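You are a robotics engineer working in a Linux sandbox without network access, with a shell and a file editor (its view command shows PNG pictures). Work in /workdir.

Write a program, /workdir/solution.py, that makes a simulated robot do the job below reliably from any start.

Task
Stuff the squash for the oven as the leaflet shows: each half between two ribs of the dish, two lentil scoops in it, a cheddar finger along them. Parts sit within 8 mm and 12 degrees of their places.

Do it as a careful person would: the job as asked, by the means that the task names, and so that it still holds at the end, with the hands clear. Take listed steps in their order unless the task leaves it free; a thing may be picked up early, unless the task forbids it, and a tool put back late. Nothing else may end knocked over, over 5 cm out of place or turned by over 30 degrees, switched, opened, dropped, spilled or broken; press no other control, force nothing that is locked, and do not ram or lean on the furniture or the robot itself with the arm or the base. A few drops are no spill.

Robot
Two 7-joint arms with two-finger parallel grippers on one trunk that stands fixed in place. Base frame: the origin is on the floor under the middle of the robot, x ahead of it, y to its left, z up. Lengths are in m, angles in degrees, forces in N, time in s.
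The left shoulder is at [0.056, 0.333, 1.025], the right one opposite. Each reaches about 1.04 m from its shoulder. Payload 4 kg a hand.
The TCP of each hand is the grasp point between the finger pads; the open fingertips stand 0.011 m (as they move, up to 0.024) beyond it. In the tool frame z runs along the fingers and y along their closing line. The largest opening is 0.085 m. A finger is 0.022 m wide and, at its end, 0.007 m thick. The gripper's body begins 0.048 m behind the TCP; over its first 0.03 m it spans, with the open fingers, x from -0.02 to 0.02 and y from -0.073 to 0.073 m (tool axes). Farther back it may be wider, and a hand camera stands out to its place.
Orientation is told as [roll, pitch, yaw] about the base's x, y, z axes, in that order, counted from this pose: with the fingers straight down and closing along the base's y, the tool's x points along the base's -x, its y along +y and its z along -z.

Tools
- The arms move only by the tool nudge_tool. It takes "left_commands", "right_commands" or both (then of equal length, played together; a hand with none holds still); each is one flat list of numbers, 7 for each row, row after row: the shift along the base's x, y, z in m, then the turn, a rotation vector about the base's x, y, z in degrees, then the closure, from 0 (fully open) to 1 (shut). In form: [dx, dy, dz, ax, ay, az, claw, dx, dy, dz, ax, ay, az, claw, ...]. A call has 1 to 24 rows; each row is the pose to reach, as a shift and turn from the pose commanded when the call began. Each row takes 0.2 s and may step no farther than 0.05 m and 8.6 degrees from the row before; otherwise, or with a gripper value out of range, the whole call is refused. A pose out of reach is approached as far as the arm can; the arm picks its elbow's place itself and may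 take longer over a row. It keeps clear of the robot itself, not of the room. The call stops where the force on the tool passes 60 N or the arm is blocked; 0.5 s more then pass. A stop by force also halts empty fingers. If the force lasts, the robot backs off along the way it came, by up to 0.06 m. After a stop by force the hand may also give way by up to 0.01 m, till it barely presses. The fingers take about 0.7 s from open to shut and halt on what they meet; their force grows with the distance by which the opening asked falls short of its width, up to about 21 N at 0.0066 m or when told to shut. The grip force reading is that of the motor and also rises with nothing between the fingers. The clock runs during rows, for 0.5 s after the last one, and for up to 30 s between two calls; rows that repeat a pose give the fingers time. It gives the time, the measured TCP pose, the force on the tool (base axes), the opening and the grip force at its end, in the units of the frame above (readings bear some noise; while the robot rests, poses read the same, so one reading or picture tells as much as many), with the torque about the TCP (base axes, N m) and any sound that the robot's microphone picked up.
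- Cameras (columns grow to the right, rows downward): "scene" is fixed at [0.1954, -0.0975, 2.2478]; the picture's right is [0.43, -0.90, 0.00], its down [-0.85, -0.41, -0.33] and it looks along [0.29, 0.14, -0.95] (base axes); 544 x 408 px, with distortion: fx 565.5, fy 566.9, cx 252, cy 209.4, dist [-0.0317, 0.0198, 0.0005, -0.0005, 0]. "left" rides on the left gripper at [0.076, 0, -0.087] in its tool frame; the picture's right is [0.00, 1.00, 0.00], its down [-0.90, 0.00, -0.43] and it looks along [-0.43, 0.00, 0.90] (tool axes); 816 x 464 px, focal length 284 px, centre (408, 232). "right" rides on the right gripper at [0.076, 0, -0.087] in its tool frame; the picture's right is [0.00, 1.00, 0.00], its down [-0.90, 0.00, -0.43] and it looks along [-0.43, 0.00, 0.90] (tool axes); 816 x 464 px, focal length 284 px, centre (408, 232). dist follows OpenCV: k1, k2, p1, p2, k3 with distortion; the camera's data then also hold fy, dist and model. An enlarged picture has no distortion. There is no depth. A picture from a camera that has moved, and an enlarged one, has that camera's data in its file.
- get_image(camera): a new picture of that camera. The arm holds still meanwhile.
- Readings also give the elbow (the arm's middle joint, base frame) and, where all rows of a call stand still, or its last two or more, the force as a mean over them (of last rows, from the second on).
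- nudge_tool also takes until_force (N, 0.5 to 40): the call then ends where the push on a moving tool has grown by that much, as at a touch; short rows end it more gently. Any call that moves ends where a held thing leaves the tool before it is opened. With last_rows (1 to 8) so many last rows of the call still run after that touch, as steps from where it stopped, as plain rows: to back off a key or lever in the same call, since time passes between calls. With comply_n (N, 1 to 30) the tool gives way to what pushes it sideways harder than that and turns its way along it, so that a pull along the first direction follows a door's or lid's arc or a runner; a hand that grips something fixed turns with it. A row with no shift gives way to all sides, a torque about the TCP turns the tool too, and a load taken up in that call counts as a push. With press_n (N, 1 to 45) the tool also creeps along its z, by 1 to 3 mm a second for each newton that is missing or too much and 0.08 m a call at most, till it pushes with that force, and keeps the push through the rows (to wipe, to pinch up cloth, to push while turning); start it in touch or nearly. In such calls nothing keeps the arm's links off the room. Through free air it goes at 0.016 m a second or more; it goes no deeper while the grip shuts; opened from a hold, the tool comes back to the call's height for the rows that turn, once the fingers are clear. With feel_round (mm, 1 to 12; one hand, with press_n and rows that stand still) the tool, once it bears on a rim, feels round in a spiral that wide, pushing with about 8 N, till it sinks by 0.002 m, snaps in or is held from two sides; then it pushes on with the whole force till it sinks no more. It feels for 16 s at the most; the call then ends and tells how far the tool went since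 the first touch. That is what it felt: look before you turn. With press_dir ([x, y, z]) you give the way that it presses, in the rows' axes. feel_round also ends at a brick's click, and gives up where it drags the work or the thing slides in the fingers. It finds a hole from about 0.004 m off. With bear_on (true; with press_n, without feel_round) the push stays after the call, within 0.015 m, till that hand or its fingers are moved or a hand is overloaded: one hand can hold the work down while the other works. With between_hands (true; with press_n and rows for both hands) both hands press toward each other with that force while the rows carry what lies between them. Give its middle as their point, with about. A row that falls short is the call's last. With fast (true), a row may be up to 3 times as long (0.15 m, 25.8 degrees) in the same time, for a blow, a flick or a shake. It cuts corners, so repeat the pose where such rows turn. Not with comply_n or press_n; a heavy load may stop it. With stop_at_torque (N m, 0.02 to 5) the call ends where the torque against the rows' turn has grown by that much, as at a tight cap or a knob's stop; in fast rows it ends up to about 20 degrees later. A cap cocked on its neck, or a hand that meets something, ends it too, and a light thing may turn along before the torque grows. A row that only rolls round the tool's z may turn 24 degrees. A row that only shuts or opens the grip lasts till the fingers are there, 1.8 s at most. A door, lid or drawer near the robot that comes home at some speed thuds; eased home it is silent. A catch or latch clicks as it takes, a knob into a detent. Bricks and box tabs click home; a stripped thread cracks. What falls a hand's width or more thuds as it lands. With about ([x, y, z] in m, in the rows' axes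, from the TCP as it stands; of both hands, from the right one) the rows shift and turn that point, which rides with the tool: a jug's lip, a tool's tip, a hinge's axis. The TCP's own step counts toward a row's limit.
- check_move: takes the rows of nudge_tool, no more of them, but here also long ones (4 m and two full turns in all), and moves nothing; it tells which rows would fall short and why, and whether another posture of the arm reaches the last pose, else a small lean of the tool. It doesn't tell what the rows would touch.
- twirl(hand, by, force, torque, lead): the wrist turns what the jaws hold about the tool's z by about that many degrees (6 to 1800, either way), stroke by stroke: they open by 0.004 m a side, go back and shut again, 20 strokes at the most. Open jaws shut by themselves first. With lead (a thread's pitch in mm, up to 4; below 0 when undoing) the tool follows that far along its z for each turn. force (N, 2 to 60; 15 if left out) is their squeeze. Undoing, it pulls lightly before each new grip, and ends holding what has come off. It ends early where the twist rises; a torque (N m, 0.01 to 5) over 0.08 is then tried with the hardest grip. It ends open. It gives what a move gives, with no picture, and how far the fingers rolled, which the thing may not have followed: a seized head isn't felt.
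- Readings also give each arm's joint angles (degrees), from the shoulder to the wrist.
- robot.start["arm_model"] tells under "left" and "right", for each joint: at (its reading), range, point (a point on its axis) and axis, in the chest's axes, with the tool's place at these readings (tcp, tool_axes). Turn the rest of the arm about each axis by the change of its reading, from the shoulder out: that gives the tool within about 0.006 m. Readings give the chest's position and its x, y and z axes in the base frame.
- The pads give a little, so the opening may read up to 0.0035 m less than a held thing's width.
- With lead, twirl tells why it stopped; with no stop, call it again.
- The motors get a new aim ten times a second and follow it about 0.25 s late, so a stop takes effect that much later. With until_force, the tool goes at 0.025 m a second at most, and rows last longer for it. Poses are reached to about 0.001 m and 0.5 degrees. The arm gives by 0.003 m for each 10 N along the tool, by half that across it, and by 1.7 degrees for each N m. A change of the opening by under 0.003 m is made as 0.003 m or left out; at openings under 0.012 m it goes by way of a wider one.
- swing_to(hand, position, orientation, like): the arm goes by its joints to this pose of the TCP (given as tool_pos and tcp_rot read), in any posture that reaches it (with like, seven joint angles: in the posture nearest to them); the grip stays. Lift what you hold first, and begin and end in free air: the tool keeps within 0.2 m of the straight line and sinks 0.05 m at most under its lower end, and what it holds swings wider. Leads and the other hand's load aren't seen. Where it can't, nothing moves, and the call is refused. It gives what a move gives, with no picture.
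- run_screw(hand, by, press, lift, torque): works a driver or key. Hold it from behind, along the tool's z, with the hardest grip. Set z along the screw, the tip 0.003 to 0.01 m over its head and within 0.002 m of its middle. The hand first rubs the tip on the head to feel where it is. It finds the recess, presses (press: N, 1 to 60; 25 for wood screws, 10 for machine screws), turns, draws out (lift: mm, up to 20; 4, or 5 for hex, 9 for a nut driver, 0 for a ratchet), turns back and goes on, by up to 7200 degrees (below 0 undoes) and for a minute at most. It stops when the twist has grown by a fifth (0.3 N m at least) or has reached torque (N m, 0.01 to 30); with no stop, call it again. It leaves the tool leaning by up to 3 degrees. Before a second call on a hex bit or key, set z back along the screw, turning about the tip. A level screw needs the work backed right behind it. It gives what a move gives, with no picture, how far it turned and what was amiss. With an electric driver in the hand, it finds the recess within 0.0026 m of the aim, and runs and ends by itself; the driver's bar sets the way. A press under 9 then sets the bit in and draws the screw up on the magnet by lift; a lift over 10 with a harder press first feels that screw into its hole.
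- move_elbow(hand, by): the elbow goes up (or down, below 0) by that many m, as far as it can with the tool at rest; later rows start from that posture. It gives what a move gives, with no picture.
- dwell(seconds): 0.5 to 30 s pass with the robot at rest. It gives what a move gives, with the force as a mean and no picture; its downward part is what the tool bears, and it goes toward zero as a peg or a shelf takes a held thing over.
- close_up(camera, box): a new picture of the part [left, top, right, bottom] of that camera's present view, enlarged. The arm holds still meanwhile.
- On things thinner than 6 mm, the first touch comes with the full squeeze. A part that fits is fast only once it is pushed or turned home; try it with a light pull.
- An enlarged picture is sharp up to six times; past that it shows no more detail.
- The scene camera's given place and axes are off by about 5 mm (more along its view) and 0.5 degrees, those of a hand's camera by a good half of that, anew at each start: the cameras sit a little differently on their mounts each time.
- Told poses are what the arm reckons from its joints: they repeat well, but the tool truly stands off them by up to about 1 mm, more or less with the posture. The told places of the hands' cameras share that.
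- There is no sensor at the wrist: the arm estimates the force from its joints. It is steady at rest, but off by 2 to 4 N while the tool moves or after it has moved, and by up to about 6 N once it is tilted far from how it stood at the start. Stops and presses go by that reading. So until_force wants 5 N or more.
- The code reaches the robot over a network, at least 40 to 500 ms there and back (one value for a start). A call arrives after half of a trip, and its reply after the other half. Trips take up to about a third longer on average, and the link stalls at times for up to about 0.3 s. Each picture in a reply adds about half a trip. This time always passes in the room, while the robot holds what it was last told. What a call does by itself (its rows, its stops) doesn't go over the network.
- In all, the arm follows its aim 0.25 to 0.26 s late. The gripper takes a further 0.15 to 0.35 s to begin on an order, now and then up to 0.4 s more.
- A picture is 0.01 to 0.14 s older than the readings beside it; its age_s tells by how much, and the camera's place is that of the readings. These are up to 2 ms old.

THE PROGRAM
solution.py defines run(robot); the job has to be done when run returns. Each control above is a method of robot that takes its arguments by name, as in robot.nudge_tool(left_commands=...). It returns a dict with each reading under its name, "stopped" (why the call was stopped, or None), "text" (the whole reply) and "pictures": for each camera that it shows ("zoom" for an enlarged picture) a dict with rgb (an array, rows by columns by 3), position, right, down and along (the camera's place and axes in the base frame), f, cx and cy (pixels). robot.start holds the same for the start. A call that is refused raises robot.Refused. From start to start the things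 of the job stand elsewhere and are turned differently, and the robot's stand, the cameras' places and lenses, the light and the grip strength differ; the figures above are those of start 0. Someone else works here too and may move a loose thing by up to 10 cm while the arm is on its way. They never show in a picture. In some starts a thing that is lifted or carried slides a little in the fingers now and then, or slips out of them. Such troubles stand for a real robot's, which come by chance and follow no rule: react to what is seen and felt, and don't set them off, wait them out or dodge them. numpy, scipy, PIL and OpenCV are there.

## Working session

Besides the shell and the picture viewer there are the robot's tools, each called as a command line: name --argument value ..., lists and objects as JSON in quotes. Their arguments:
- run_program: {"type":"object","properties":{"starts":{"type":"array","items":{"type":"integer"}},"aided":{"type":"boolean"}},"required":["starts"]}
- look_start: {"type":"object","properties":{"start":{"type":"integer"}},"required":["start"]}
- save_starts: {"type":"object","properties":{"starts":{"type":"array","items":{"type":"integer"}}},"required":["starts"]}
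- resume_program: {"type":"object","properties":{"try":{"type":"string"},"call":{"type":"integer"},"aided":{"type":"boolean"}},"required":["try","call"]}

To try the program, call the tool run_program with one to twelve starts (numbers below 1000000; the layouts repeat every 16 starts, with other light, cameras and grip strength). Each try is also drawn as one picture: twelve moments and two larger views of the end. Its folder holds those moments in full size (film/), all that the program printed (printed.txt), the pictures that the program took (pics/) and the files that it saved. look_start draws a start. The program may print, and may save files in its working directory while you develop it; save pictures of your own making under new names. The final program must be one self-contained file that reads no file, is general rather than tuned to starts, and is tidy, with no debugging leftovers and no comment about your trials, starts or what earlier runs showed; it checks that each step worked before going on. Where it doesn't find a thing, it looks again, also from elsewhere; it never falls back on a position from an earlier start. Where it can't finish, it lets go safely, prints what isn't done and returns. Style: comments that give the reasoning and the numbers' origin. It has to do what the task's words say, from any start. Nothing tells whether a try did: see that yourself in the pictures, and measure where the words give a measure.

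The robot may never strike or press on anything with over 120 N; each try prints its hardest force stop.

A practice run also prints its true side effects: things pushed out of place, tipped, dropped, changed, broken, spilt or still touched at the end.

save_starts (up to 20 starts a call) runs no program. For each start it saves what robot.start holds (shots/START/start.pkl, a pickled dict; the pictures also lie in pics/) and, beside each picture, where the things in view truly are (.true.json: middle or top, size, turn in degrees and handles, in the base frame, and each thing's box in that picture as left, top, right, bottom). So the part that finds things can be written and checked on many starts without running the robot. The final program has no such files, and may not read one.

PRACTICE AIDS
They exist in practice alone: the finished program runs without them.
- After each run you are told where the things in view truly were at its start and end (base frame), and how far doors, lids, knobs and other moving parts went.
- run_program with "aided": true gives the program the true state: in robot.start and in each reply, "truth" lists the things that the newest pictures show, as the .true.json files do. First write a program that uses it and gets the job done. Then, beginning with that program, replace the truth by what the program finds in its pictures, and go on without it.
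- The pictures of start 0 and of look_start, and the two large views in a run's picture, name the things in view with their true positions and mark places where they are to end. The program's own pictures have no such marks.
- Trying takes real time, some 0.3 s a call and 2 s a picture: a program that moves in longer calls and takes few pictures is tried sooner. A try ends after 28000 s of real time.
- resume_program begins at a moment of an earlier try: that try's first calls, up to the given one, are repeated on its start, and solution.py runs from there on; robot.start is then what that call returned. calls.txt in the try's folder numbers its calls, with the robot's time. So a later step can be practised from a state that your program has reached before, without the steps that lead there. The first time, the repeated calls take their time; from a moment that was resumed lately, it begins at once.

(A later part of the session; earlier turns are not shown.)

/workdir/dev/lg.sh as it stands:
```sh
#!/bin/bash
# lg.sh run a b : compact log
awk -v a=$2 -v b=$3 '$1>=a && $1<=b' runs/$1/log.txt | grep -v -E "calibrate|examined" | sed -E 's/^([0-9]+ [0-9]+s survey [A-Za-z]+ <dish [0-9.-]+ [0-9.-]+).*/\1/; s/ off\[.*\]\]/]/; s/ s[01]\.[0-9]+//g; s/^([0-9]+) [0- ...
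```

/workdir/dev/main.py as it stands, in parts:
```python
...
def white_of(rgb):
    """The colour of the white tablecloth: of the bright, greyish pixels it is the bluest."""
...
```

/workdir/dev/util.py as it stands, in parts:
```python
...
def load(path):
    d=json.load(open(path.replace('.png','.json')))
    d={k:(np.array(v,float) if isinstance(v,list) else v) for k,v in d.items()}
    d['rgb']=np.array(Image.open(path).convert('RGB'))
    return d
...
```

View /tmp/a.png

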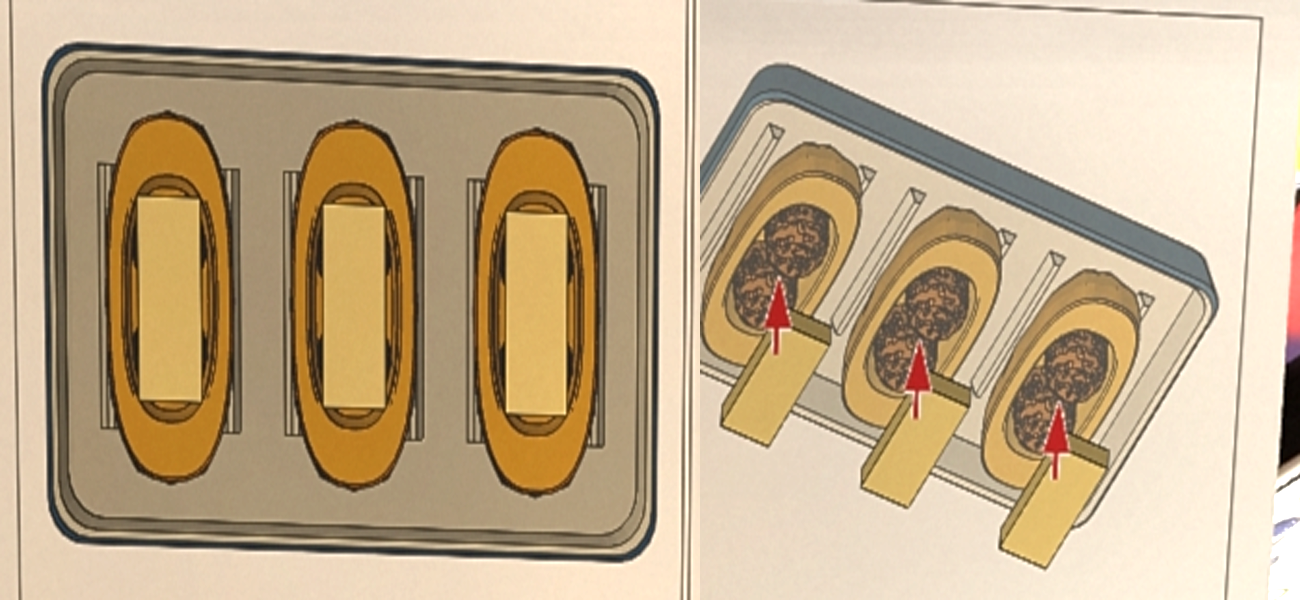

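save_starts --starts '[1000,1001,1002,1003,1004,1005,1006,1007,1008,1009,1010,1011,1012,1013,1014,1015,1016,1017,1018,1019]'

```text
shots/1000: start.pkl, pics/000_scene.true.json, pics/000_right.true.json, pics/000_left.true.json
shots/1001: start.pkl, pics/000_scene.true.json, pics/000_right.true.json, pics/000_left.true.json
shots/1002: start.pkl, pics/000_scene.true.json, pics/000_right.true.json, pics/000_left.true.json
shots/1003: start.pkl, pics/000_scene.true.json, pics/000_right.true.json, pics/000_left.true.json
shots/1004: start.pkl, pics/000_scene.true.json, pics/000_right.true.json, pics/000_left.true.json
shots/1005: start.pkl, pics/000_scene.true.json, pics/000_right.true.json, pics/000_left.true.json
shots/1006: start.pkl, pics/000_scene.true.json, pics/000_right.true.json, pics/000_left.true.json
shots/1007: start.pkl, pics/000_scene.true.json, pics/000_right.true.json, pics/000_left.true.json
shots/1008: start.pkl, pics/000_scene.true.json, pics/000_right.true.json, pics/000_left.true.json
shots/1009: start.pkl, pics/000_scene.true.json, pics/000_right.true.json, pics/000_left.true.json
shots/1010: start.pkl, pics/000_scene.true.json, pics/000_right.true.json, pics/000_left.true.json
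shots/1011: start.pkl, pics/000_scene.true.json, pics/000_right.true.json, pics/000_left.true.json
shots/1012: start.pkl, pics/000_scene.true.json, pics/000_right.true.json, pics/000_left.true.json
shots/1013: start.pkl, pics/000_scene.true.json, pics/000_right.true.json, pics/000_left.true.json
shots/1014: start.pkl, pics/000_scene.true.json, pics/000_right.true.json, pics/000_left.true.json
shots/1015: start.pkl, pics/000_scene.true.json, pics/000_right.true.json, pics/000_left.true.json
shots/1016: start.pkl, pics/000_scene.true.json, pics/000_right.true.json, pics/000_left.true.json
shots/1017: start.pkl, pics/000_scene.true.json, pics/000_right.true.json, pics/000_left.true.json
shots/1018: start.pkl, pics/000_scene.true.json, pics/000_right.true.json, pics/000_left.true.json
shots/1019: start.pkl, pics/000_scene.true.json, pics/000_right.true.json, pics/000_left.true.json
```

```bash
cd /workdir && df -h . | tail -1; du -sh runs shots; ls shots/0 shots/0/pics
```

```text
/dev/vda        252G   16G   66G  19% /
14G	runs
152M	shots
shots/0:
pics
start.pkl

shots/0/pics:
000_left.json
000_left.png
000_left.true.json
000_right.json
000_right.png
000_right.true.json
000_scene.json
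000_scene.png
000_scene.true.json
```

save_starts --starts '[1020,1021,1022,1023,1024,1025,1026,1027,1028,1029,1030,1031,1032,1033,1034,1035,1036,1037,1038,1039]'

```text
shots/1020: start.pkl, pics/000_scene.true.json, pics/000_right.true.json, pics/000_left.true.json
shots/1021: start.pkl, pics/000_scene.true.json, pics/000_right.true.json, pics/000_left.true.json
shots/1022: start.pkl, pics/000_scene.true.json, pics/000_right.true.json, pics/000_left.true.json
shots/1023: start.pkl, pics/000_scene.true.json, pics/000_right.true.json, pics/000_left.true.json
shots/1024: start.pkl, pics/000_scene.true.json, pics/000_right.true.json, pics/000_left.true.json
shots/1025: start.pkl, pics/000_scene.true.json, pics/000_right.true.json, pics/000_left.true.json
shots/1026: start.pkl, pics/000_scene.true.json, pics/000_right.true.json, pics/000_left.true.json
shots/1027: start.pkl, pics/000_scene.true.json, pics/000_right.true.json, pics/000_left.true.json
shots/1028: start.pkl, pics/000_scene.true.json, pics/000_right.true.json, pics/000_left.true.json
shots/1029: start.pkl, pics/000_scene.true.json, pics/000_right.true.json, pics/000_left.true.json
shots/1030: start.pkl, pics/000_scene.true.json, pics/000_right.true.json, pics/000_left.true.json
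shots/1031: start.pkl, pics/000_scene.true.json, pics/000_right.true.json, pics/000_left.true.json
shots/1032: start.pkl, pics/000_scene.true.json, pics/000_right.true.json, pics/000_left.true.json
shots/1033: start.pkl, pics/000_scene.true.json, pics/000_right.true.json, pics/000_left.true.json
shots/1034: start.pkl, pics/000_scene.true.json, pics/000_right.true.json, pics/000_left.true.json
shots/1035: start.pkl, pics/000_scene.true.json, pics/000_right.true.json, pics/000_left.true.json
shots/1036: start.pkl, pics/000_scene.true.json, pics/000_right.true.json, pics/000_left.true.json
shots/1037: start.pkl, pics/000_scene.true.json, pics/000_right.true.json, pics/000_left.true.json
shots/1038: start.pkl, pics/000_scene.true.json, pics/000_right.true.json, pics/000_left.true.json
shots/1039: start.pkl, pics/000_scene.true.json, pics/000_right.true.json, pics/000_left.true.json
```

save_starts --starts '[1040,1041,1042,1043,1044,1045,1046,1047,1048,1049,1050,1051,1052,1053,1054,1055,1056,1057,1058,1059]'

```text
shots/1040: start.pkl, pics/000_scene.true.json, pics/000_right.true.json, pics/000_left.true.json
shots/1041: start.pkl, pics/000_scene.true.json, pics/000_right.true.json, pics/000_left.true.json
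shots/1042: start.pkl, pics/000_scene.true.json, pics/000_right.true.json, pics/000_left.true.json
shots/1043: start.pkl, pics/000_scene.true.json, pics/000_right.true.json, pics/000_left.true.json
shots/1044: start.pkl, pics/000_scene.true.json, pics/000_right.true.json, pics/000_left.true.json
shots/1045: start.pkl, pics/000_scene.true.json, pics/000_right.true.json, pics/000_left.true.json
shots/1046: start.pkl, pics/000_scene.true.json, pics/000_right.true.json, pics/000_left.true.json
shots/1047: start.pkl, pics/000_scene.true.json, pics/000_right.true.json, pics/000_left.true.json
shots/1048: start.pkl, pics/000_scene.true.json, pics/000_right.true.json, pics/000_left.true.json
shots/1049: start.pkl, pics/000_scene.true.json, pics/000_right.true.json, pics/000_left.true.json
shots/1050: start.pkl, pics/000_scene.true.json, pics/000_right.true.json, pics/000_left.true.json
shots/1051: start.pkl, pics/000_scene.true.json, pics/000_right.true.json, pics/000_left.true.json
shots/1052: start.pkl, pics/000_scene.true.json, pics/000_right.true.json, pics/000_left.true.json
shots/1053: start.pkl, pics/000_scene.true.json, pics/000_right.true.json, pics/000_left.true.json
shots/1054: start.pkl, pics/000_scene.true.json, pics/000_right.true.json, pics/000_left.true.json
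shots/1055: start.pkl, pics/000_scene.true.json, pics/000_right.true.json, pics/000_left.true.json
shots/1056: start.pkl, pics/000_scene.true.json, pics/000_right.true.json, pics/000_left.true.json
shots/1057: start.pkl, pics/000_scene.true.json, pics/000_right.true.json, pics/000_left.true.json
shots/1058: start.pkl, pics/000_scene.true.json, pics/000_right.true.json, pics/000_left.true.json
shots/1059: start.pkl, pics/000_scene.true.json, pics/000_right.true.json, pics/000_left.true.json
```

save_starts --starts '[1060,1061,1062,1063,1064,1065,1066,1067,1068,1069,1070,1071,1072,1073,1074,1075,1076,1077,1078,1079]'

```text
shots/1060: start.pkl, pics/000_scene.true.json, pics/000_right.true.json, pics/000_left.true.json
shots/1061: start.pkl, pics/000_scene.true.json, pics/000_right.true.json, pics/000_left.true.json
shots/1062: start.pkl, pics/000_scene.true.json, pics/000_right.true.json, pics/000_left.true.json
shots/1063: start.pkl, pics/000_scene.true.json, pics/000_right.true.json, pics/000_left.true.json
shots/1064: start.pkl, pics/000_scene.true.json, pics/000_right.true.json, pics/000_left.true.json
shots/1065: start.pkl, pics/000_scene.true.json, pics/000_right.true.json, pics/000_left.true.json
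shots/1066: start.pkl, pics/000_scene.true.json, pics/000_right.true.json, pics/000_left.true.json
shots/1067: start.pkl, pics/000_scene.true.json, pics/000_right.true.json, pics/000_left.true.json
shots/1068: start.pkl, pics/000_scene.true.json, pics/000_right.true.json, pics/000_left.true.json
shots/1069: start.pkl, pics/000_scene.true.json, pics/000_right.true.json, pics/000_left.true.json
shots/1070: start.pkl, pics/000_scene.true.json, pics/000_right.true.json, pics/000_left.true.json
shots/1071: start.pkl, pics/000_scene.true.json, pics/000_right.true.json, pics/000_left.true.json
shots/1072: start.pkl, pics/000_scene.true.json, pics/000_right.true.json, pics/000_left.true.json
shots/1073: start.pkl, pics/000_scene.true.json, pics/000_right.true.json, pics/000_left.true.json
shots/1074: start.pkl, pics/000_scene.true.json, pics/000_right.true.json, pics/000_left.true.json
shots/1075: start.pkl, pics/000_scene.true.json, pics/000_right.true.json, pics/000_left.true.json
shots/1076: start.pkl, pics/000_scene.true.json, pics/000_right.true.json, pics/000_left.true.json
shots/1077: start.pkl, pics/000_scene.true.json, pics/000_right.true.json, pics/000_left.true.json
shots/1078: start.pkl, pics/000_scene.true.json, pics/000_right.true.json, pics/000_left.true.json
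shots/1079: start.pkl, pics/000_scene.true.json, pics/000_right.true.json, pics/000_left.true.json
```

save_starts --starts '[1080,1081,1082,1083,1084,1085,1086,1087,1088,1089,1090,1091,1092,1093,1094,1095,1096,1097,1098,1099]'

```text
shots/1080: start.pkl, pics/000_scene.true.json, pics/000_right.true.json, pics/000_left.true.json
shots/1081: start.pkl, pics/000_scene.true.json, pics/000_right.true.json, pics/000_left.true.json
shots/1082: start.pkl, pics/000_scene.true.json, pics/000_right.true.json, pics/000_left.true.json
shots/1083: start.pkl, pics/000_scene.true.json, pics/000_right.true.json, pics/000_left.true.json
shots/1084: start.pkl, pics/000_scene.true.json, pics/000_right.true.json, pics/000_left.true.json
shots/1085: start.pkl, pics/000_scene.true.json, pics/000_right.true.json, pics/000_left.true.json
shots/1086: start.pkl, pics/000_scene.true.json, pics/000_right.true.json, pics/000_left.true.json
shots/1087: start.pkl, pics/000_scene.true.json, pics/000_right.true.json, pics/000_left.true.json
shots/1088: start.pkl, pics/000_scene.true.json, pics/000_right.true.json, pics/000_left.true.json
shots/1089: start.pkl, pics/000_scene.true.json, pics/000_right.true.json, pics/000_left.true.json
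shots/1090: start.pkl, pics/000_scene.true.json, pics/000_right.true.json, pics/000_left.true.json
shots/1091: start.pkl, pics/000_scene.true.json, pics/000_right.true.json, pics/000_left.true.json
shots/1092: start.pkl, pics/000_scene.true.json, pics/000_right.true.json, pics/000_left.true.json
shots/1093: start.pkl, pics/000_scene.true.json, pics/000_right.true.json, pics/000_left.true.json
shots/1094: start.pkl, pics/000_scene.true.json, pics/000_right.true.json, pics/000_left.true.json
shots/1095: start.pkl, pics/000_scene.true.json, pics/000_right.true.json, pics/000_left.true.json
shots/1096: start.pkl, pics/000_scene.true.json, pics/000_right.true.json, pics/000_left.true.json
shots/1097: start.pkl, pics/000_scene.true.json, pics/000_right.true.json, pics/000_left.true.json
shots/1098: start.pkl, pics/000_scene.true.json, pics/000_right.true.json, pics/000_left.true.json
shots/1099: start.pkl, pics/000_scene.true.json, pics/000_right.true.json, pics/000_left.true.json
```

```bash
cd /workdir && cat > dev/light.py <<'E'
import sys,glob,pickle; sys.path.insert(0,'/workdir/dev')
import numpy as np,cv2
from main import white_of
R=[]
def stats(rgb):
    g=rgb.astype(np.float32); y=g.mean(2)
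    hp=y-cv2.GaussianBlur(y,(0,0),1.0); noise=np.median(abs(hp))
    gx=np.hypot(cv2.Sobel(y,cv2.CV_32F,1,0),cv2.Sobel(y,cv2.CV_32F,0,1)); y2=cv2.GaussianBlur(y,(0,0),1.5)
    g2=np.hypot(cv2.Sobel(y2,cv2.CV_32F,1,0),cv2.Sobel(y2,cv2.CV_32F,0,1)); m=g2>np.percentile(g2,98)
    return np.median(y),np.percentile(y,97),(g.max(2)>250).mean(),noise,np.median(gx[m]/g2[m])
for d in sorted(glob.glob('/workdir/shots/*'),key=lambda d:int(d.split('/')[-1])):
    s=pickle.load(open(d+'/start.pkl','rb'))
    for side in ('left','right'):
        rgb=s['pictures'][side]['rgb']; w=white_of(rgb); sc=white_of(s['pictures']['scene']['rgb'])
        R.append((int(d.split('/')[-1]),side=='right',w[1],w[0]/w[1],w[2]/w[1],*stats(rgb),sc[1],sc[0]/sc[1],sc[2]/sc[1],s['pictures'][side]['f']))
A=np.array(R); np.set_printoptions(suppress=True,linewidth=170,precision=3)
for k,n in enumerate(['white','r/g','b/g','median','p97','clip','noise','sharp','scene white','scene r/g','scene b/g','f'],2):
    for side in (0,1):
        B=A[A[:,1]==side]; o=np.argsort(B[:,k]); old=B[B[:,0]<16][:,k]
        if side and n.startswith('scene'): continue
        print('%-11s %s old %.3f-%.3f  low %s %s  high %s %s'%(n,'LR'[side],old.min(),old.max(),B[o[:3],0].astype(int),B[o[:3],k],B[o[-3:],0].astype(int),B[o[-3:],k]))
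E
python dev/light.py
```

```text
white       L old 169.524-197.695  low [1085 1011 1052] [141.79  144.851 151.877]  high [1080 1066 1062] [214.192 215.71  221.694]
white       R old 185.672-211.730  low [1053 1052 1076] [169.326 176.448 178.699]  high [1066 1037 1096] [221.103 221.899 226.164]
r/g         L old 1.017-1.098  low [1084 1010 1011] [0.983 0.989 0.991]  high [1031 1077 1033] [1.111 1.112 1.12 ]
r/g         R old 0.996-1.054  low [1075 1022 1018] [0.961 0.967 0.987]  high [1032 1094 1067] [1.089 1.092 1.159]
b/g         L old 0.935-1.013  low [1034 1033 1080] [0.901 0.909 0.919]  high [1047 1039 1011] [1.027 1.035 1.036]
b/g         R old 0.909-1.031  low [   8 1080 1028] [0.909 0.911 0.912]  high [1015 1090    3] [1.015 1.02  1.031]
median      L old 77.333-93.667  low [1024 1016 1085] [63.333 66.    66.333]  high [1009 1062 1080] [108.    120.    122.667]
median      R old 77.333-116.000  low [1019    7 1031] [69.333 77.333 79.333]  high [1062 1071 1001] [125.667 127.667 128.333]
p97         L old 191.771-247.333  low [1050 1085 1071] [163.667 175.    180.667]  high [1036 1080 1075] [253.333 254.    254.667]
p97         R old 177.000-254.333  low [1098    0 1002] [175.667 177.    193.667]  high [1083 1024    9] [254.    254.333 254.333]
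clip        L old 0.003-0.034  low [1083 1098 1054] [0. 0. 0.]  high [1075 1066 1080] [0.084 0.094 0.154]
clip        R old 0.000-0.110  low [   2 1003 1056] [0. 0. 0.]  high [1083 1089    9] [0.099 0.101 0.11 ]
noise       L old 0.674-1.574  low [1071    1 1005] [0.66  0.674 0.682]  high [1043 1063 1091] [1.707 1.864 1.894]
noise       R old 0.634-1.684  low [1012 1034    2] [0.58  0.587 0.634]  high [1078    4 1060] [1.654 1.684 1.703]
sharp       L old 1.458-1.935  low [   3    7 1071] [1.458 1.461 1.471]  high [1004 1063 1091] [2.081 2.112 2.155]
sharp       R old 1.417-2.022  low [   2 1056 1012] [1.417 1.426 1.452]  high [1049 1047 1051] [2.05  2.066 2.091]
scene white L old 162.445-200.370  low [1054 1079 1028] [135.421 136.114 159.722]  high [1083 1007 1096] [201.862 202.517 207.986]
scene r/g   L old 0.986-1.080  low [1010 1095 1012] [0.868 0.967 0.975]  high [1032 1035 1068] [1.145 1.16  1.179]
scene b/g   L old 0.925-1.055  low [1035 1032 1051] [0.885 0.905 0.906]  high [   3 1010 1053] [1.055 1.059 1.059]
f           L old 284.200-284.200  low [0 1 2] [284.2 284.2 284.2]  high [1097 1098 1099] [284.2 284.2 284.2]
f           R old 284.200-284.200  low [0 1 2] [284.2 284.2 284.2]  high [1097 1098 1099] [284.2 284.2 284.2]
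```

run_program --starts '[1085,1011,1052,1080,1062,1066,1096,1010,1033,1067,1075,1091]' --aided true

```text
start 1085: the program ran to its end; ended at 404 s after 248 calls; force stops 0; side effects: none; picture: runs/030_start1085/film.png
truly, at the start (base frame, m): hollow squash half middle [0.662, 0.405, 0.775], turned -90.0 degrees; lentil stuffing scoop middle [0.697, -0.145, 0.773], turned -90.0 degrees; lentil stuffing scoop middle [0.622, -0.145, 0.773], turned -90.0 degrees; cheddar finger middle [0.552, 0.375, 0.765], turned 0.0 degrees; hollow squash half middle [0.662, 0.322, 0.775], turned -90.0 degrees; lentil stuffing scoop middle [0.694, -0.198, 0.773], turned -160.0 degrees; lentil stuffing scoop middle [0.622, -0.215, 0.773], turned -90.0 degrees; cheddar finger middle [0.542, 0.274, 0.765], turned 47.0 degrees; hollow squash half middle [0.662, 0.239, 0.775], turned -90.0 degrees; lentil stuffing scoop middle [0.697, -0.285, 0.773], turned -90.0 degrees; lentil stuffing scoop middle [0.62, -0.268, 0.773], turned -62.0 degrees; cheddar finger middle [0.552, -0.215, 0.765], turned 0.0 degrees; walnut carving board middle [0.622, 0.05, 0.755], turned -90.0 degrees; ribbed oven dish middle [0.644, 0.05, 0.773], turned -90.0 degrees; cream side plate middle [0.734, 0.615, 0.76], turned -15.0 degrees; dinner fork middle [0.855, 0.217, 0.772], turned 19.0 degrees
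truly, at the end (base frame, m): hollow squash half middle [0.643, 0.132, 0.78], turned -90.0 degrees; lentil stuffing scoop middle [0.624, 0.132, 0.79], turned -134.0 degrees; lentil stuffing scoop middle [0.66, 0.134, 0.79], turned -86.0 degrees; cheddar finger middle [0.645, 0.131, 0.809], turned 91.0 degrees; hollow squash half middle [0.643, 0.051, 0.78], turned -90.0 degrees; lentil stuffing scoop middle [0.661, 0.049, 0.79], turned -166.0 degrees; lentil stuffing scoop middle [0.624, 0.051, 0.79], turned -135.0 degrees; cheddar finger middle [0.644, 0.051, 0.809], turned 90.0 degrees; hollow squash half middle [0.643, -0.032, 0.78], turned -90.0 degrees; lentil stuffing scoop middle [0.625, -0.033, 0.79], turned -91.0 degrees; lentil stuffing scoop middle [0.661, -0.031, 0.79], turned -63.0 degrees; cheddar finger middle [0.644, -0.032, 0.809], turned -90.0 degrees; cream side plate middle [0.734, 0.615, 0.76], turned -15.0 degrees
All three halves are stuffed.
calls 248 troubles 0 drops 0 max tilt 0

start 1011: the program ran to its end; ended at 522 s after 270 calls; force stops 0; side effects: none; picture: runs/030_start1011/film.png
truly, at the start (base frame, m): hollow squash half middle [0.612, 0.355, 0.775], turned -90.0 degrees; lentil stuffing scoop middle [0.647, -0.195, 0.773], turned -90.0 degrees; lentil stuffing scoop middle [0.572, -0.195, 0.773], turned -90.0 degrees; cheddar finger middle [0.485, 0.319, 0.765], turned -4.0 degrees; hollow squash half middle [0.612, 0.272, 0.775], turned -90.0 degrees; lentil stuffing scoop middle [0.647, -0.265, 0.773], turned -90.0 degrees; lentil stuffing scoop middle [0.572, -0.265, 0.773], turned -90.0 degrees; cheddar finger middle [0.49, 0.22, 0.765], turned -38.0 degrees; hollow squash half middle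 [0.612, 0.189, 0.775], turned -90.0 degrees; lentil stuffing scoop middle [0.647, -0.335, 0.773], turned -90.0 degrees; lentil stuffing scoop middle [0.561, -0.326, 0.773], turned 115.0 degrees; cheddar finger middle [0.5, -0.278, 0.765], turned 167.0 degrees; ribbed oven dish middle [0.594, 0.0, 0.773], turned -90.0 degrees; walnut carving board middle [0.572, 0.0, 0.755], turned -90.0 degrees; squash leaflet middle [0.826, -0.194, 0.883], turned -93.0 degrees; dinner fork middle [0.805, 0.167, 0.772], turned 19.0 degrees
truly, at the end (base frame, m): hollow squash half middle [0.594, 0.082, 0.78], turned -90.0 degrees; lentil stuffing scoop middle [0.611, 0.082, 0.79], turned -89.0 degrees; lentil stuffing scoop middle [0.575, 0.082, 0.79], turned -90.0 degrees; cheddar finger middle [0.595, 0.082, 0.809], turned 91.0 degrees; hollow squash half middle [0.592, 0.0, 0.78], turned -90.0 degrees; lentil stuffing scoop middle [0.611, 0.001, 0.79], turned -89.0 degrees; lentil stuffing scoop middle [0.573, -0.001, 0.79], turned -90.0 degrees; cheddar finger middle [0.594, -0.001, 0.809], turned -90.0 degrees; hollow squash half middle [0.593, -0.082, 0.78], turned -90.0 degrees; lentil stuffing scoop middle [0.574, -0.082, 0.79], turned -90.0 degrees; lentil stuffing scoop middle [0.609, -0.083, 0.79], turned 113.0 degrees; cheddar finger middle [0.593, -0.082, 0.809], turned 90.0 degrees; cream side plate middle [0.598, 0.543, 0.76], turned 0.0 degrees
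All three halves are stuffed.
calls 270 troubles 1 drops 0 max tilt 0

start 1052: the program ran to its end; ended at 595 s after 340 calls; force stops 0; side effects: none; picture: runs/030_start1052/film.png
truly, at the start (base frame, m): hollow squash half middle [0.662, 0.305, 0.775], turned -90.0 degrees; lentil stuffing scoop middle [0.697, -0.245, 0.773], turned -90.0 degrees; lentil stuffing scoop middle [0.622, -0.245, 0.773], turned -90.0 degrees; cheddar finger middle [0.552, 0.275, 0.765], turned 0.0 degrees; hollow squash half middle [0.662, 0.222, 0.775], turned -90.0 degrees; lentil stuffing scoop middle [0.697, -0.315, 0.773], turned -90.0 degrees; lentil stuffing scoop middle [0.613, -0.305, 0.773], turned 131.0 degrees; cheddar finger middle [0.552, 0.16, 0.765], turned 0.0 degrees; hollow squash half middle [0.662, 0.139, 0.775], turned -90.0 degrees; lentil stuffing scoop middle [0.697, -0.385, 0.773], turned -90.0 degrees; lentil stuffing scoop middle [0.622, -0.385, 0.773], turned -90.0 degrees; cheddar finger middle [0.552, -0.315, 0.765], turned 0.0 degrees; ribbed oven dish middle [0.644, -0.05, 0.773], turned -90.0 degrees; walnut carving board middle [0.622, -0.05, 0.755], turned -90.0 degrees
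truly, at the end (base frame, m): hollow squash half middle [0.643, 0.032, 0.78], turned -90.0 degrees; lentil stuffing scoop middle [0.625, 0.032, 0.79], turned -90.0 degrees; lentil stuffing scoop middle [0.661, 0.032, 0.79], turned -90.0 degrees; cheddar finger middle [0.644, 0.033, 0.809], turned 90.0 degrees; hollow squash half middle [0.643, -0.05, 0.78], turned -90.0 degrees; lentil stuffing scoop middle [0.625, -0.05, 0.79], turned -90.0 degrees; lentil stuffing scoop middle [0.661, -0.05, 0.79], turned 136.0 degrees; cheddar finger middle [0.644, -0.05, 0.809], turned 90.0 degrees; hollow squash half middle [0.642, -0.132, 0.78], turned -90.0 degrees; lentil stuffing scoop middle [0.659, -0.132, 0.79], turned -90.0 degrees; lentil stuffing scoop middle [0.624, -0.132, 0.79], turned 135.0 degrees; cheddar finger middle [0.644, -0.132, 0.809], turned -91.0 degrees; cream side plate middle [0.658, 0.532, 0.76], turned -5.0 degrees
All three halves are stuffed.
calls 340 troubles 3 drops 0 max tilt 0

start 1080: the program ran to its end; ended at 593 s after 320 calls; force stops 0; side effects: none; picture: runs/030_start1080/film.png
truly, at the start (base frame, m): hollow squash half middle [0.662, 0.405, 0.775], turned -90.0 degrees; lentil stuffing scoop middle [0.697, -0.145, 0.773], turned -90.0 degrees; lentil stuffing scoop middle [0.622, -0.145, 0.773], turned -90.0 degrees; cheddar finger middle [0.537, 0.359, 0.765], turned 56.0 degrees; hollow squash half middle [0.662, 0.322, 0.775], turned -90.0 degrees; lentil stuffing scoop middle [0.684, -0.215, 0.773], turned -159.0 degrees; lentil stuffing scoop middle [0.622, -0.215, 0.773], turned -90.0 degrees; cheddar finger middle [0.552, 0.26, 0.765], turned 0.0 degrees; hollow squash half middle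 [0.662, 0.239, 0.775], turned -90.0 degrees; lentil stuffing scoop middle [0.697, -0.285, 0.773], turned -90.0 degrees; lentil stuffing scoop middle [0.622, -0.285, 0.773], turned -90.0 degrees; cheddar finger middle [0.552, -0.215, 0.765], turned 0.0 degrees; walnut carving board middle [0.622, 0.05, 0.755], turned -90.0 degrees; ribbed oven dish middle [0.644, 0.05, 0.773], turned -90.0 degrees
truly, at the end (base frame, m): hollow squash half middle [0.642, 0.132, 0.78], turned -90.0 degrees; lentil stuffing scoop middle [0.624, 0.132, 0.79], turned -96.0 degrees; lentil stuffing scoop middle [0.665, 0.132, 0.79], turned -83.0 degrees; cheddar finger middle [0.643, 0.131, 0.809], turned 91.0 degrees; hollow squash half middle [0.643, 0.051, 0.78], turned -90.0 degrees; lentil stuffing scoop middle [0.625, 0.05, 0.79], turned -163.0 degrees; lentil stuffing scoop middle [0.659, 0.051, 0.79], turned -89.0 degrees; cheddar finger middle [0.644, 0.051, 0.809], turned 90.0 degrees; hollow squash half middle [0.643, -0.031, 0.78], turned -90.0 degrees; lentil stuffing scoop middle [0.661, -0.033, 0.79], turned -90.0 degrees; lentil stuffing scoop middle [0.625, -0.031, 0.79], turned -91.0 degrees; cheddar finger middle [0.645, -0.032, 0.809], turned -90.0 degrees; cream side plate middle [0.649, 0.607, 0.76], turned -22.0 degrees
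All three halves are stuffed.
calls 320 troubles 3 drops 0 max tilt 0

start 1062: the program ran to its end; ended at 433 s after 264 calls; force stops 0; side effects: none; picture: runs/030_start1062/film.png
truly, at the start (base frame, m): hollow squash half middle [0.712, 0.305, 0.775], turned -90.0 degrees; lentil stuffing scoop middle [0.747, -0.245, 0.773], turned -90.0 degrees; lentil stuffing scoop middle [0.672, -0.245, 0.773], turned -90.0 degrees; cheddar finger middle [0.589, 0.263, 0.765], turned 38.0 degrees; hollow squash half middle [0.712, 0.222, 0.775], turned -90.0 degrees; lentil stuffing scoop middle [0.747, -0.315, 0.773], turned -90.0 degrees; lentil stuffing scoop middle [0.672, -0.315, 0.773], turned -90.0 degrees; cheddar finger middle [0.602, 0.16, 0.765], turned 0.0 degrees; hollow squash half middle [0.712, 0.139, 0.775], turned -90.0 degrees; lentil stuffing scoop middle [0.747, -0.385, 0.773], turned -90.0 degrees; lentil stuffing scoop middle [0.672, -0.385, 0.773], turned -90.0 degrees; cheddar finger middle [0.597, -0.297, 0.765], turned -86.0 degrees; walnut carving board middle [0.672, -0.05, 0.755], turned -90.0 degrees; ribbed oven dish middle [0.694, -0.05, 0.773], turned -90.0 degrees
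truly, at the end (base frame, m): hollow squash half middle [0.693, 0.031, 0.78], turned -90.0 degrees; lentil stuffing scoop middle [0.71, 0.031, 0.79], turned -91.0 degrees; lentil stuffing scoop middle [0.675, 0.031, 0.79], turned -91.0 degrees; cheddar finger middle [0.695, 0.031, 0.809], turned 90.0 degrees; hollow squash half middle [0.694, -0.05, 0.78], turned -90.0 degrees; lentil stuffing scoop middle [0.711, -0.05, 0.79], turned -90.0 degrees; lentil stuffing scoop middle [0.675, -0.05, 0.79], turned -90.0 degrees; cheddar finger middle [0.696, -0.049, 0.809], turned 90.0 degrees; hollow squash half middle [0.693, -0.132, 0.78], turned -90.0 degrees; lentil stuffing scoop middle [0.71, -0.132, 0.79], turned -90.0 degrees; lentil stuffing scoop middle [0.674, -0.132, 0.79], turned -91.0 degrees; cheddar finger middle [0.694, -0.132, 0.809], turned -91.0 degrees; cream side plate middle [0.728, 0.507, 0.76], turned 13.0 degrees
All three halves are stuffed.
calls 264 troubles 1 drops 0 max tilt 0

start 1066: the program ran to its end; ended at 469 s after 252 calls; force stops 0; side effects: none; picture: runs/030_start1066/film.png
truly, at the start (base frame, m): hollow squash half middle [0.712, 0.405, 0.775], turned -90.0 degrees; lentil stuffing scoop middle [0.747, -0.145, 0.773], turned -90.0 degrees; lentil stuffing scoop middle [0.672, -0.145, 0.773], turned -90.0 degrees; cheddar finger middle [0.602, 0.375, 0.765], turned 0.0 degrees; hollow squash half middle [0.712, 0.322, 0.775], turned -90.0 degrees; lentil stuffing scoop middle [0.747, -0.215, 0.773], turned -90.0 degrees; lentil stuffing scoop middle [0.672, -0.215, 0.773], turned -90.0 degrees; cheddar finger middle [0.602, 0.26, 0.765], turned 0.0 degrees; hollow squash half middle [0.712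, 0.239, 0.775], turned -90.0 degrees; lentil stuffing scoop middle [0.734, -0.269, 0.773], turned -128.0 degrees; lentil stuffing scoop middle [0.672, -0.285, 0.773], turned -90.0 degrees; cheddar finger middle [0.593, -0.217, 0.765], turned -161.0 degrees; walnut carving board middle [0.672, 0.05, 0.755], turned -90.0 degrees; ribbed oven dish middle [0.694, 0.05, 0.773], turned -90.0 degrees
truly, at the end (base frame, m): hollow squash half middle [0.692, 0.133, 0.78], turned -90.0 degrees; lentil stuffing scoop middle [0.674, 0.133, 0.79], turned -90.0 degrees; lentil stuffing scoop middle [0.709, 0.134, 0.79], turned -91.0 degrees; cheddar finger middle [0.693, 0.132, 0.809], turned 90.0 degrees; hollow squash half middle [0.693, 0.049, 0.78], turned -90.0 degrees; lentil stuffing scoop middle [0.711, 0.048, 0.79], turned -120.0 degrees; lentil stuffing scoop middle [0.675, 0.05, 0.79], turned -90.0 degrees; cheddar finger middle [0.695, 0.05, 0.809], turned 91.0 degrees; hollow squash half middle [0.693, -0.032, 0.78], turned -90.0 degrees; lentil stuffing scoop middle [0.707, -0.034, 0.79], turned -128.0 degrees; lentil stuffing scoop middle [0.675, -0.032, 0.79], turned -92.0 degrees; cheddar finger middle [0.694, -0.032, 0.809], turned -90.0 degrees; cream side plate middle [0.754, 0.612, 0.76], turned -7.0 degrees
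All three halves are stuffed.
calls 252 troubles 0 drops 0 max tilt 0

start 1096: the program ran to its end; ended at 458 s after 275 calls; force stops 0; side effects: none; picture: runs/030_start1096/film.png
truly, at the start (base frame, m): hollow squash half middle [0.662, 0.405, 0.775], turned -90.0 degrees; lentil stuffing scoop middle [0.697, -0.145, 0.773], turned -90.0 degrees; lentil stuffing scoop middle [0.622, -0.145, 0.773], turned -90.0 degrees; cheddar finger middle [0.537, 0.359, 0.765], turned 56.0 degrees; hollow squash half middle [0.662, 0.322, 0.775], turned -90.0 degrees; lentil stuffing scoop middle [0.684, -0.215, 0.773], turned -159.0 degrees; lentil stuffing scoop middle [0.622, -0.215, 0.773], turned -90.0 degrees; cheddar finger middle [0.552, 0.26, 0.765], turned 0.0 degrees; hollow squash half middle [0.662, 0.239, 0.775], turned -90.0 degrees; lentil stuffing scoop middle [0.697, -0.285, 0.773], turned -90.0 degrees; lentil stuffing scoop middle [0.622, -0.285, 0.773], turned -90.0 degrees; cheddar finger middle [0.552, -0.215, 0.765], turned 0.0 degrees; ribbed oven dish middle [0.644, 0.05, 0.773], turned -90.0 degrees; walnut carving board middle [0.622, 0.05, 0.755], turned -90.0 degrees; squash leaflet middle [0.867, -0.116, 0.883], turned -88.0 degrees
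truly, at the end (base frame, m): hollow squash half middle [0.642, 0.132, 0.78], turned -90.0 degrees; lentil stuffing scoop middle [0.659, 0.131, 0.79], turned -90.0 degrees; lentil stuffing scoop middle [0.624, 0.132, 0.79], turned -91.0 degrees; cheddar finger middle [0.643, 0.133, 0.809], turned 91.0 degrees; hollow squash half middle [0.642, 0.05, 0.78], turned -90.0 degrees; lentil stuffing scoop middle [0.66, 0.049, 0.79], turned -162.0 degrees; lentil stuffing scoop middle [0.624, 0.051, 0.79], turned -90.0 degrees; cheddar finger middle [0.643, 0.051, 0.809], turned 89.0 degrees; hollow squash half middle [0.643, -0.032, 0.78], turned -90.0 degrees; lentil stuffing scoop middle [0.657, -0.032, 0.79], turned -90.0 degrees; lentil stuffing scoop middle [0.625, -0.033, 0.79], turned -90.0 degrees; cheddar finger middle [0.644, -0.033, 0.809], turned -90.0 degrees; cream side plate middle [0.649, 0.607, 0.76], turned -22.0 degrees
All three halves are stuffed.
calls 275 troubles 1 drops 0 max tilt 0

start 1010: the program ran to its end; ended at 478 s after 245 calls; force stops 0; side effects: none; picture: runs/030_start1010/film.png
truly, at the start (base frame, m): hollow squash half middle [0.662, 0.355, 0.775], turned -90.0 degrees; lentil stuffing scoop middle [0.703, -0.214, 0.773], turned 85.0 degrees; lentil stuffing scoop middle [0.622, -0.195, 0.773], turned -90.0 degrees; cheddar finger middle [0.552, 0.325, 0.765], turned 0.0 degrees; hollow squash half middle [0.662, 0.272, 0.775], turned -90.0 degrees; lentil stuffing scoop middle [0.697, -0.265, 0.773], turned -90.0 degrees; lentil stuffing scoop middle [0.622, -0.265, 0.773], turned -90.0 degrees; cheddar finger middle [0.552, 0.21, 0.765], turned 0.0 degrees; hollow squash half middle [0.662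, 0.189, 0.775], turned -90.0 degrees; lentil stuffing scoop middle [0.697, -0.335, 0.773], turned -90.0 degrees; lentil stuffing scoop middle [0.622, -0.335, 0.773], turned -90.0 degrees; cheddar finger middle [0.552, -0.265, 0.765], turned 0.0 degrees; ribbed oven dish middle [0.644, 0.0, 0.773], turned -90.0 degrees; walnut carving board middle [0.622, 0.0, 0.755], turned -90.0 degrees; squash leaflet middle [0.864, -0.166, 0.883], turned -90.0 degrees; dinner fork middle [0.855, 0.167, 0.772], turned 19.0 degrees
truly, at the end (base frame, m): hollow squash half middle [0.643, 0.082, 0.78], turned -90.0 degrees; lentil stuffing scoop middle [0.625, 0.082, 0.79], turned 46.0 degrees; lentil stuffing scoop middle [0.661, 0.082, 0.79], turned -91.0 degrees; cheddar finger middle [0.644, 0.082, 0.809], turned 90.0 degrees; hollow squash half middle [0.644, -0.001, 0.78], turned -90.0 degrees; lentil stuffing scoop middle [0.661, -0.002, 0.79], turned -90.0 degrees; lentil stuffing scoop middle [0.625, -0.001, 0.79], turned -90.0 degrees; cheddar finger middle [0.645, 0.0, 0.809], turned 90.0 degrees; hollow squash half middle [0.643, -0.084, 0.78], turned -90.0 degrees; lentil stuffing scoop middle [0.66, -0.082, 0.79], turned -90.0 degrees; lentil stuffing scoop middle [0.625, -0.083, 0.79], turned -90.0 degrees; cheddar finger middle [0.644, -0.083, 0.809], turned -90.0 degrees; cream side plate middle [0.657, 0.55, 0.76], turned 4.0 degrees
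All three halves are stuffed.
calls 245 troubles 0 drops 0 max tilt 0

start 1033: the program ran to its end; ended at 443 s after 247 calls; force stops 0; side effects: none; picture: runs/030_start1033/film.png
truly, at the start (base frame, m): hollow squash half middle [0.662, 0.405, 0.775], turned -90.0 degrees; lentil stuffing scoop middle [0.689, -0.152, 0.773], turned 116.0 degrees; lentil stuffing scoop middle [0.633, -0.157, 0.773], turned -67.0 degrees; cheddar finger middle [0.552, 0.375, 0.765], turned 0.0 degrees; hollow squash half middle [0.662, 0.322, 0.775], turned -90.0 degrees; lentil stuffing scoop middle [0.697, -0.215, 0.773], turned -90.0 degrees; lentil stuffing scoop middle [0.635, -0.21, 0.773], turned -7.0 degrees; cheddar finger middle [0.566, 0.244, 0.765], turned -10.0 degrees; hollow squash half middle [0.662, 0.239, 0.775], turned -90.0 degrees; lentil stuffing scoop middle [0.697, -0.285, 0.773], turned -90.0 degrees; lentil stuffing scoop middle [0.622, -0.285, 0.773], turned -90.0 degrees; cheddar finger middle [0.552, -0.215, 0.765], turned 0.0 degrees; walnut carving board middle [0.622, 0.05, 0.755], turned -90.0 degrees; ribbed oven dish middle [0.644, 0.05, 0.773], turned -90.0 degrees
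truly, at the end (base frame, m): hollow squash half middle [0.643, 0.133, 0.78], turned -90.0 degrees; lentil stuffing scoop middle [0.66, 0.135, 0.79], turned 115.0 degrees; lentil stuffing scoop middle [0.624, 0.132, 0.79], turned -107.0 degrees; cheddar finger middle [0.644, 0.133, 0.809], turned 91.0 degrees; hollow squash half middle [0.644, 0.05, 0.78], turned -90.0 degrees; lentil stuffing scoop middle [0.625, 0.05, 0.79], turned -90.0 degrees; lentil stuffing scoop middle [0.661, 0.051, 0.79], turned -11.0 degrees; cheddar finger middle [0.644, 0.05, 0.809], turned 90.0 degrees; hollow squash half middle [0.643, -0.032, 0.78], turned -90.0 degrees; lentil stuffing scoop middle [0.624, -0.032, 0.79], turned -89.0 degrees; lentil stuffing scoop middle [0.656, -0.033, 0.79], turned -86.0 degrees; cheddar finger middle [0.645, -0.032, 0.809], turned -91.0 degrees; cream side plate middle [0.651, 0.631, 0.76], turned 16.0 degrees
All three halves are stuffed.
calls 247 troubles 0 drops 0 max tilt 0

start 1067: the program ran to its end; ended at 494 s after 246 calls; force stops 0; side effects: none; picture: runs/030_start1067/film.png
truly, at the start (base frame, m): hollow squash half middle [0.612, 0.255, 0.775], turned -90.0 degrees; lentil stuffing scoop middle [0.647, -0.295, 0.773], turned -90.0 degrees; lentil stuffing scoop middle [0.555, -0.308, 0.773], turned 147.0 degrees; cheddar finger middle [0.502, 0.225, 0.765], turned 0.0 degrees; hollow squash half middle [0.612, 0.172, 0.775], turned -90.0 degrees; lentil stuffing scoop middle [0.647, -0.365, 0.773], turned -90.0 degrees; lentil stuffing scoop middle [0.572, -0.365, 0.773], turned -90.0 degrees; cheddar finger middle [0.502, 0.11, 0.765], turned 0.0 degrees; hollow squash half middle [0.612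, 0.089, 0.775], turned -90.0 degrees; lentil stuffing scoop middle [0.647, -0.435, 0.773], turned -90.0 degrees; lentil stuffing scoop middle [0.567, -0.45, 0.773], turned 6.0 degrees; cheddar finger middle [0.502, -0.365, 0.765], turned 0.0 degrees; ribbed oven dish middle [0.594, -0.1, 0.773], turned -90.0 degrees; squash leaflet middle [0.835, -0.285, 0.883], turned -88.0 degrees; walnut carving board middle [0.572, -0.1, 0.755], turned -90.0 degrees; dinner fork middle [0.805, 0.067, 0.772], turned 19.0 degrees
truly, at the end (base frame, m): hollow squash half middle [0.592, -0.019, 0.78], turned -90.0 degrees; lentil stuffing scoop middle [0.607, -0.018, 0.79], turned -91.0 degrees; lentil stuffing scoop middle [0.575, -0.019, 0.79], turned 147.0 degrees; cheddar finger middle [0.593, -0.019, 0.809], turned 90.0 degrees; hollow squash half middle [0.592, -0.101, 0.78], turned -90.0 degrees; lentil stuffing scoop middle [0.574, -0.1, 0.79], turned -90.0 degrees; lentil stuffing scoop middle [0.61, -0.101, 0.79], turned -90.0 degrees; cheddar finger middle [0.594, -0.101, 0.809], turned 90.0 degrees; hollow squash half middle [0.593, -0.182, 0.78], turned -90.0 degrees; lentil stuffing scoop middle [0.609, -0.184, 0.79], turned -87.0 degrees; lentil stuffing scoop middle [0.575, -0.182, 0.79], turned 8.0 degrees; cheddar finger middle [0.593, -0.182, 0.809], turned -90.0 degrees; cream side plate middle [0.731, 0.457, 0.76], turned 6.0 degrees
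All three halves are stuffed.
calls 246 troubles 0 drops 0 max tilt 0

start 1075: the program ran to its end; ended at 298 s after 159 calls; force stops 0; side effects: none; picture: runs/030_start1075/film.png
truly, at the start (base frame, m): hollow squash half middle [0.612, 0.355, 0.775], turned -90.0 degrees; lentil stuffing scoop middle [0.647, -0.195, 0.773], turned -90.0 degrees; lentil stuffing scoop middle [0.572, -0.195, 0.773], turned -90.0 degrees; cheddar finger middle [0.485, 0.319, 0.765], turned -4.0 degrees; hollow squash half middle [0.612, 0.272, 0.775], turned -90.0 degrees; lentil stuffing scoop middle [0.647, -0.265, 0.773], turned -90.0 degrees; lentil stuffing scoop middle [0.572, -0.265, 0.773], turned -90.0 degrees; cheddar finger middle [0.49, 0.22, 0.765], turned -38.0 degrees; hollow squash half middle [0.612, 0.189, 0.775], turned -90.0 degrees; lentil stuffing scoop middle [0.647, -0.335, 0.773], turned -90.0 degrees; lentil stuffing scoop middle [0.561, -0.326, 0.773], turned 115.0 degrees; cheddar finger middle [0.5, -0.278, 0.765], turned 167.0 degrees; ribbed oven dish middle [0.594, 0.0, 0.773], turned -90.0 degrees; walnut carving board middle [0.572, 0.0, 0.755], turned -90.0 degrees; squash leaflet middle [0.826, -0.194, 0.883], turned -93.0 degrees; dinner fork middle [0.805, 0.167, 0.772], turned 19.0 degrees
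truly, at the end (base frame, m): hollow squash half middle [0.593, -0.082, 0.78], turned -90.0 degrees; lentil stuffing scoop middle [0.647, -0.195, 0.773], turned -90.0 degrees; lentil stuffing scoop middle [0.572, -0.195, 0.773], turned -90.0 degrees; cheddar finger middle [0.485, 0.319, 0.765], turned -4.0 degrees; hollow squash half middle [0.612, 0.272, 0.775], turned -90.0 degrees; lentil stuffing scoop middle [0.647, -0.265, 0.773], turned -90.0 degrees; lentil stuffing scoop middle [0.572, -0.265, 0.773], turned -90.0 degrees; cheddar finger middle [0.49, 0.22, 0.765], turned -38.0 degrees; hollow squash half middle [0.589, 0.209, 0.775], turned -90.0 degrees; lentil stuffing scoop middle [0.647, -0.335, 0.773], turned -90.0 degrees; lentil stuffing scoop middle [0.561, -0.326, 0.773], turned 115.0 degrees; cheddar finger middle [0.5, -0.278, 0.765], turned 167.0 degrees; cream side plate middle [0.598, 0.543, 0.76], turned 0.0 degrees
Not in place: 2 x squash half, 6 x lentil scoop, 3 x cheddar finger
calls 159 troubles 9 drops 0 max tilt 0

start 1091: the program ran to its end; ended at 443 s after 244 calls; force stops 0; side effects: none; picture: runs/030_start1091/film.png
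truly, at the start (base frame, m): hollow squash half middle [0.612, 0.355, 0.775], turned -90.0 degrees; lentil stuffing scoop middle [0.647, -0.195, 0.773], turned -90.0 degrees; lentil stuffing scoop middle [0.572, -0.195, 0.773], turned -90.0 degrees; cheddar finger middle [0.485, 0.319, 0.765], turned -4.0 degrees; hollow squash half middle [0.612, 0.272, 0.775], turned -90.0 degrees; lentil stuffing scoop middle [0.647, -0.265, 0.773], turned -90.0 degrees; lentil stuffing scoop middle [0.572, -0.265, 0.773], turned -90.0 degrees; cheddar finger middle [0.49, 0.22, 0.765], turned -38.0 degrees; hollow squash half middle [0.612, 0.189, 0.775], turned -90.0 degrees; lentil stuffing scoop middle [0.647, -0.335, 0.773], turned -90.0 degrees; lentil stuffing scoop middle [0.561, -0.326, 0.773], turned 115.0 degrees; cheddar finger middle [0.5, -0.278, 0.765], turned 167.0 degrees; ribbed oven dish middle [0.594, 0.0, 0.773], turned -90.0 degrees; walnut carving board middle [0.572, 0.0, 0.755], turned -90.0 degrees; squash leaflet middle [0.826, -0.194, 0.883], turned -93.0 degrees; dinner fork middle [0.805, 0.167, 0.772], turned 19.0 degrees
truly, at the end (base frame, m): hollow squash half middle [0.592, 0.081, 0.78], turned -90.0 degrees; lentil stuffing scoop middle [0.607, 0.083, 0.79], turned -89.0 degrees; lentil stuffing scoop middle [0.574, 0.081, 0.79], turned -90.0 degrees; cheddar finger middle [0.593, 0.079, 0.809], turned 91.0 degrees; hollow squash half middle [0.593, 0.0, 0.78], turned -90.0 degrees; lentil stuffing scoop middle [0.61, 0.001, 0.79], turned -91.0 degrees; lentil stuffing scoop middle [0.575, 0.0, 0.79], turned -91.0 degrees; cheddar finger middle [0.593, -0.001, 0.809], turned -90.0 degrees; hollow squash half middle [0.593, -0.082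, 0.78], turned -90.0 degrees; lentil stuffing scoop middle [0.575, -0.082, 0.79], turned -90.0 degrees; lentil stuffing scoop middle [0.607, -0.08, 0.79], turned 115.0 degrees; cheddar finger middle [0.594, -0.082, 0.809], turned 90.0 degrees; cream side plate middle [0.598, 0.543, 0.76], turned 0.0 degrees
All three halves are stuffed.
calls 244 troubles 0 drops 0 max tilt 0
```

```bash
cd /workdir && grep calibrate runs/030_start1075/log.txt; dev/lg.sh 030_start1075 0 160 150 | head -40; for s in 1052 1080 1011 1062 1096; do echo == $s; grep -B3 -E "TROUBLE" runs/030_start$s/log.txt | grep -v -E "TROUBLE|^--|plan \[" | sed 's/ off\[.*//' | cut -c1-150; done
```

```text
7 22s calibrate right True [-0.8, 1.2, 1.3] [187.0, 196.0, 202.0]
10 30s calibrate left True [0.1, 1.8, 4.7] [212.0, 199.0, 194.0]
16 survey False <dish 594.8 0.6
19 inspect None
26 survey False <dish 593.6 0.6
29 inspect <half 589.3 209.0 773.9 y0.2 t0 m1.00 err 0.3 -0.0 -1.1 0.2>
29 NOPLAN None
36 survey False <dish 593.5 0.5
39 inspect <half 589.5 208.8 773.9 y0.2 t0 m1.00 err 0.5 -0.2 -1.1 0.2>
39 NOPLAN None
46 survey False <dish 593.7 0.5
49 inspect <half 589.4 209.0 773.9 y0.2 t0 m1.00 err 0.4 -0.0 -1.1 0.2>
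49 NOPLAN None
56 survey False <dish 593.6 0.6
59 inspect <half 589.3 209.0 773.9 y0.1 t0 m1.00 err 0.3 0.0 -1.1 0.1>
59 NOPLAN None
66 survey False <dish 593.7 0.7
69 inspect <half 612.4 272.0 773.9 y0.1 t0 m1.00 err 0.4 0.0 -1.1 0.1>
69 NOPLAN None
76 survey False <dish 593.9 0.7
79 inspect <half 612.4 272.0 773.9 y0.1 t0 m1.00 err 0.4 -0.0 -1.1 0.1>
79 NOPLAN None
86 survey False <dish 593.7 0.6
89 inspect <half 612.1 272.1 773.9 y0.1 t0 m1.00 err 0.1 0.1 -1.1 0.1>
89 NOPLAN None
96 survey False <dish 593.6 0.4
99 inspect <half 612.8 272.1 773.9 y0.1 t0 m1.00 err 0.8 0.1 -1.1 0.1>
99 NOPLAN None
106 survey False <dish 593.6 0.7
109 inspect <half 612.5 354.9 773.9 y0.2 t0 m1.00 err 0.5 -0.1 -1.1 0.2>
109 plan [left h0 l30>30 w56.0 o70 direct]
113 grip 0.056 0.0533 0.056 5.8
122 done
135 survey False <dish 593.9 0.4
157 survey True <dish 595.0 1.1
== 1052
159 259s picked <scoop 622.0 -385.3 773.5 y10.2 t0 m1.00 s1.00 err 0.0 -0.3 0.5>
161 263s stopped right stopped in row 7 (right hand): the held thing left the tool; -0.3 -1.1 1.6 [0.6, 96.8, 0.3] [35.5, 36.8, 30.9, 112.1, -63.4, 11
161 263s NODELIVER
191 317s grip 0.03239 0.0283 0.0304 5.7
191 317s picked <scoop 609.3 -336.2 774.4 y1.3 t180 m1.18 s1.00 err 0.3 -0.2 1.4 TILT180>
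195 328s LAID [631.1, -331.0, 793.5]
228 396s grip 0.03239 0.0271 0.0296 6.7
228 396s picked <scoop 628.8 -333.1 774.9 y87.4 t85 m1.17 s1.00 err -0.2 -0.1 -0.1 TILT88>
232 406s LAID [629.3, -331.8, 792.5]
== 1080
83 168s grip 0.0307 0.028 0.0304 6.4
83 168s picked <scoop 622.7 -145.6 773.9 y-0.8 t0 m0.98 s1.00 err 0.7 -0.6 0.9>
248 456s inspect <finge 537.0 359.6 765.3 y-33.6 t0 m0.64 s1.00 err -0.0 0.6 0.3 0.4>
250 460s NOPICK
264 484s survey False <dish 643.8 51.3 773.4 y0.1 t0 m1.00 s0.94 err -0.2 1.3 0.4 0.1> <scoop 624.7 51.1 791.0 y21.5 t0 m0.78 s1.00 err -0.3 1.1 1.0> 
268 498s inspect None
268 498s NOPICK
== 1011
189 359s grip 0.0283 0.0256 0.0279 4.9
189 359s picked <finge 490.9 221.3 766.0 y52.1 t0 m1.00 s1.00 err 0.9 1.3 1.0 0.1>
190 361s stopped left stopped in row 6 (left hand): the held thing left the tool;  1 -2.2 -1.4 [-0.3, 0.4, -0.2] [57.1, 41.7, 56.6, 108.7, -35.8, 46.0
== 1062
124 202s inspect <scoop 671.7 -315.5 773.8 y2.1 t0 m1.00 s1.00 err -0.3 -0.5 0.8>
126 205s NOPICK
== 1096
210 345s inspect <finge 553.3 -216.0 765.6 y89.9 t0 m1.00 s1.00 err 1.3 -1.0 0.6 -0.1>
212 351s NOPICK
```

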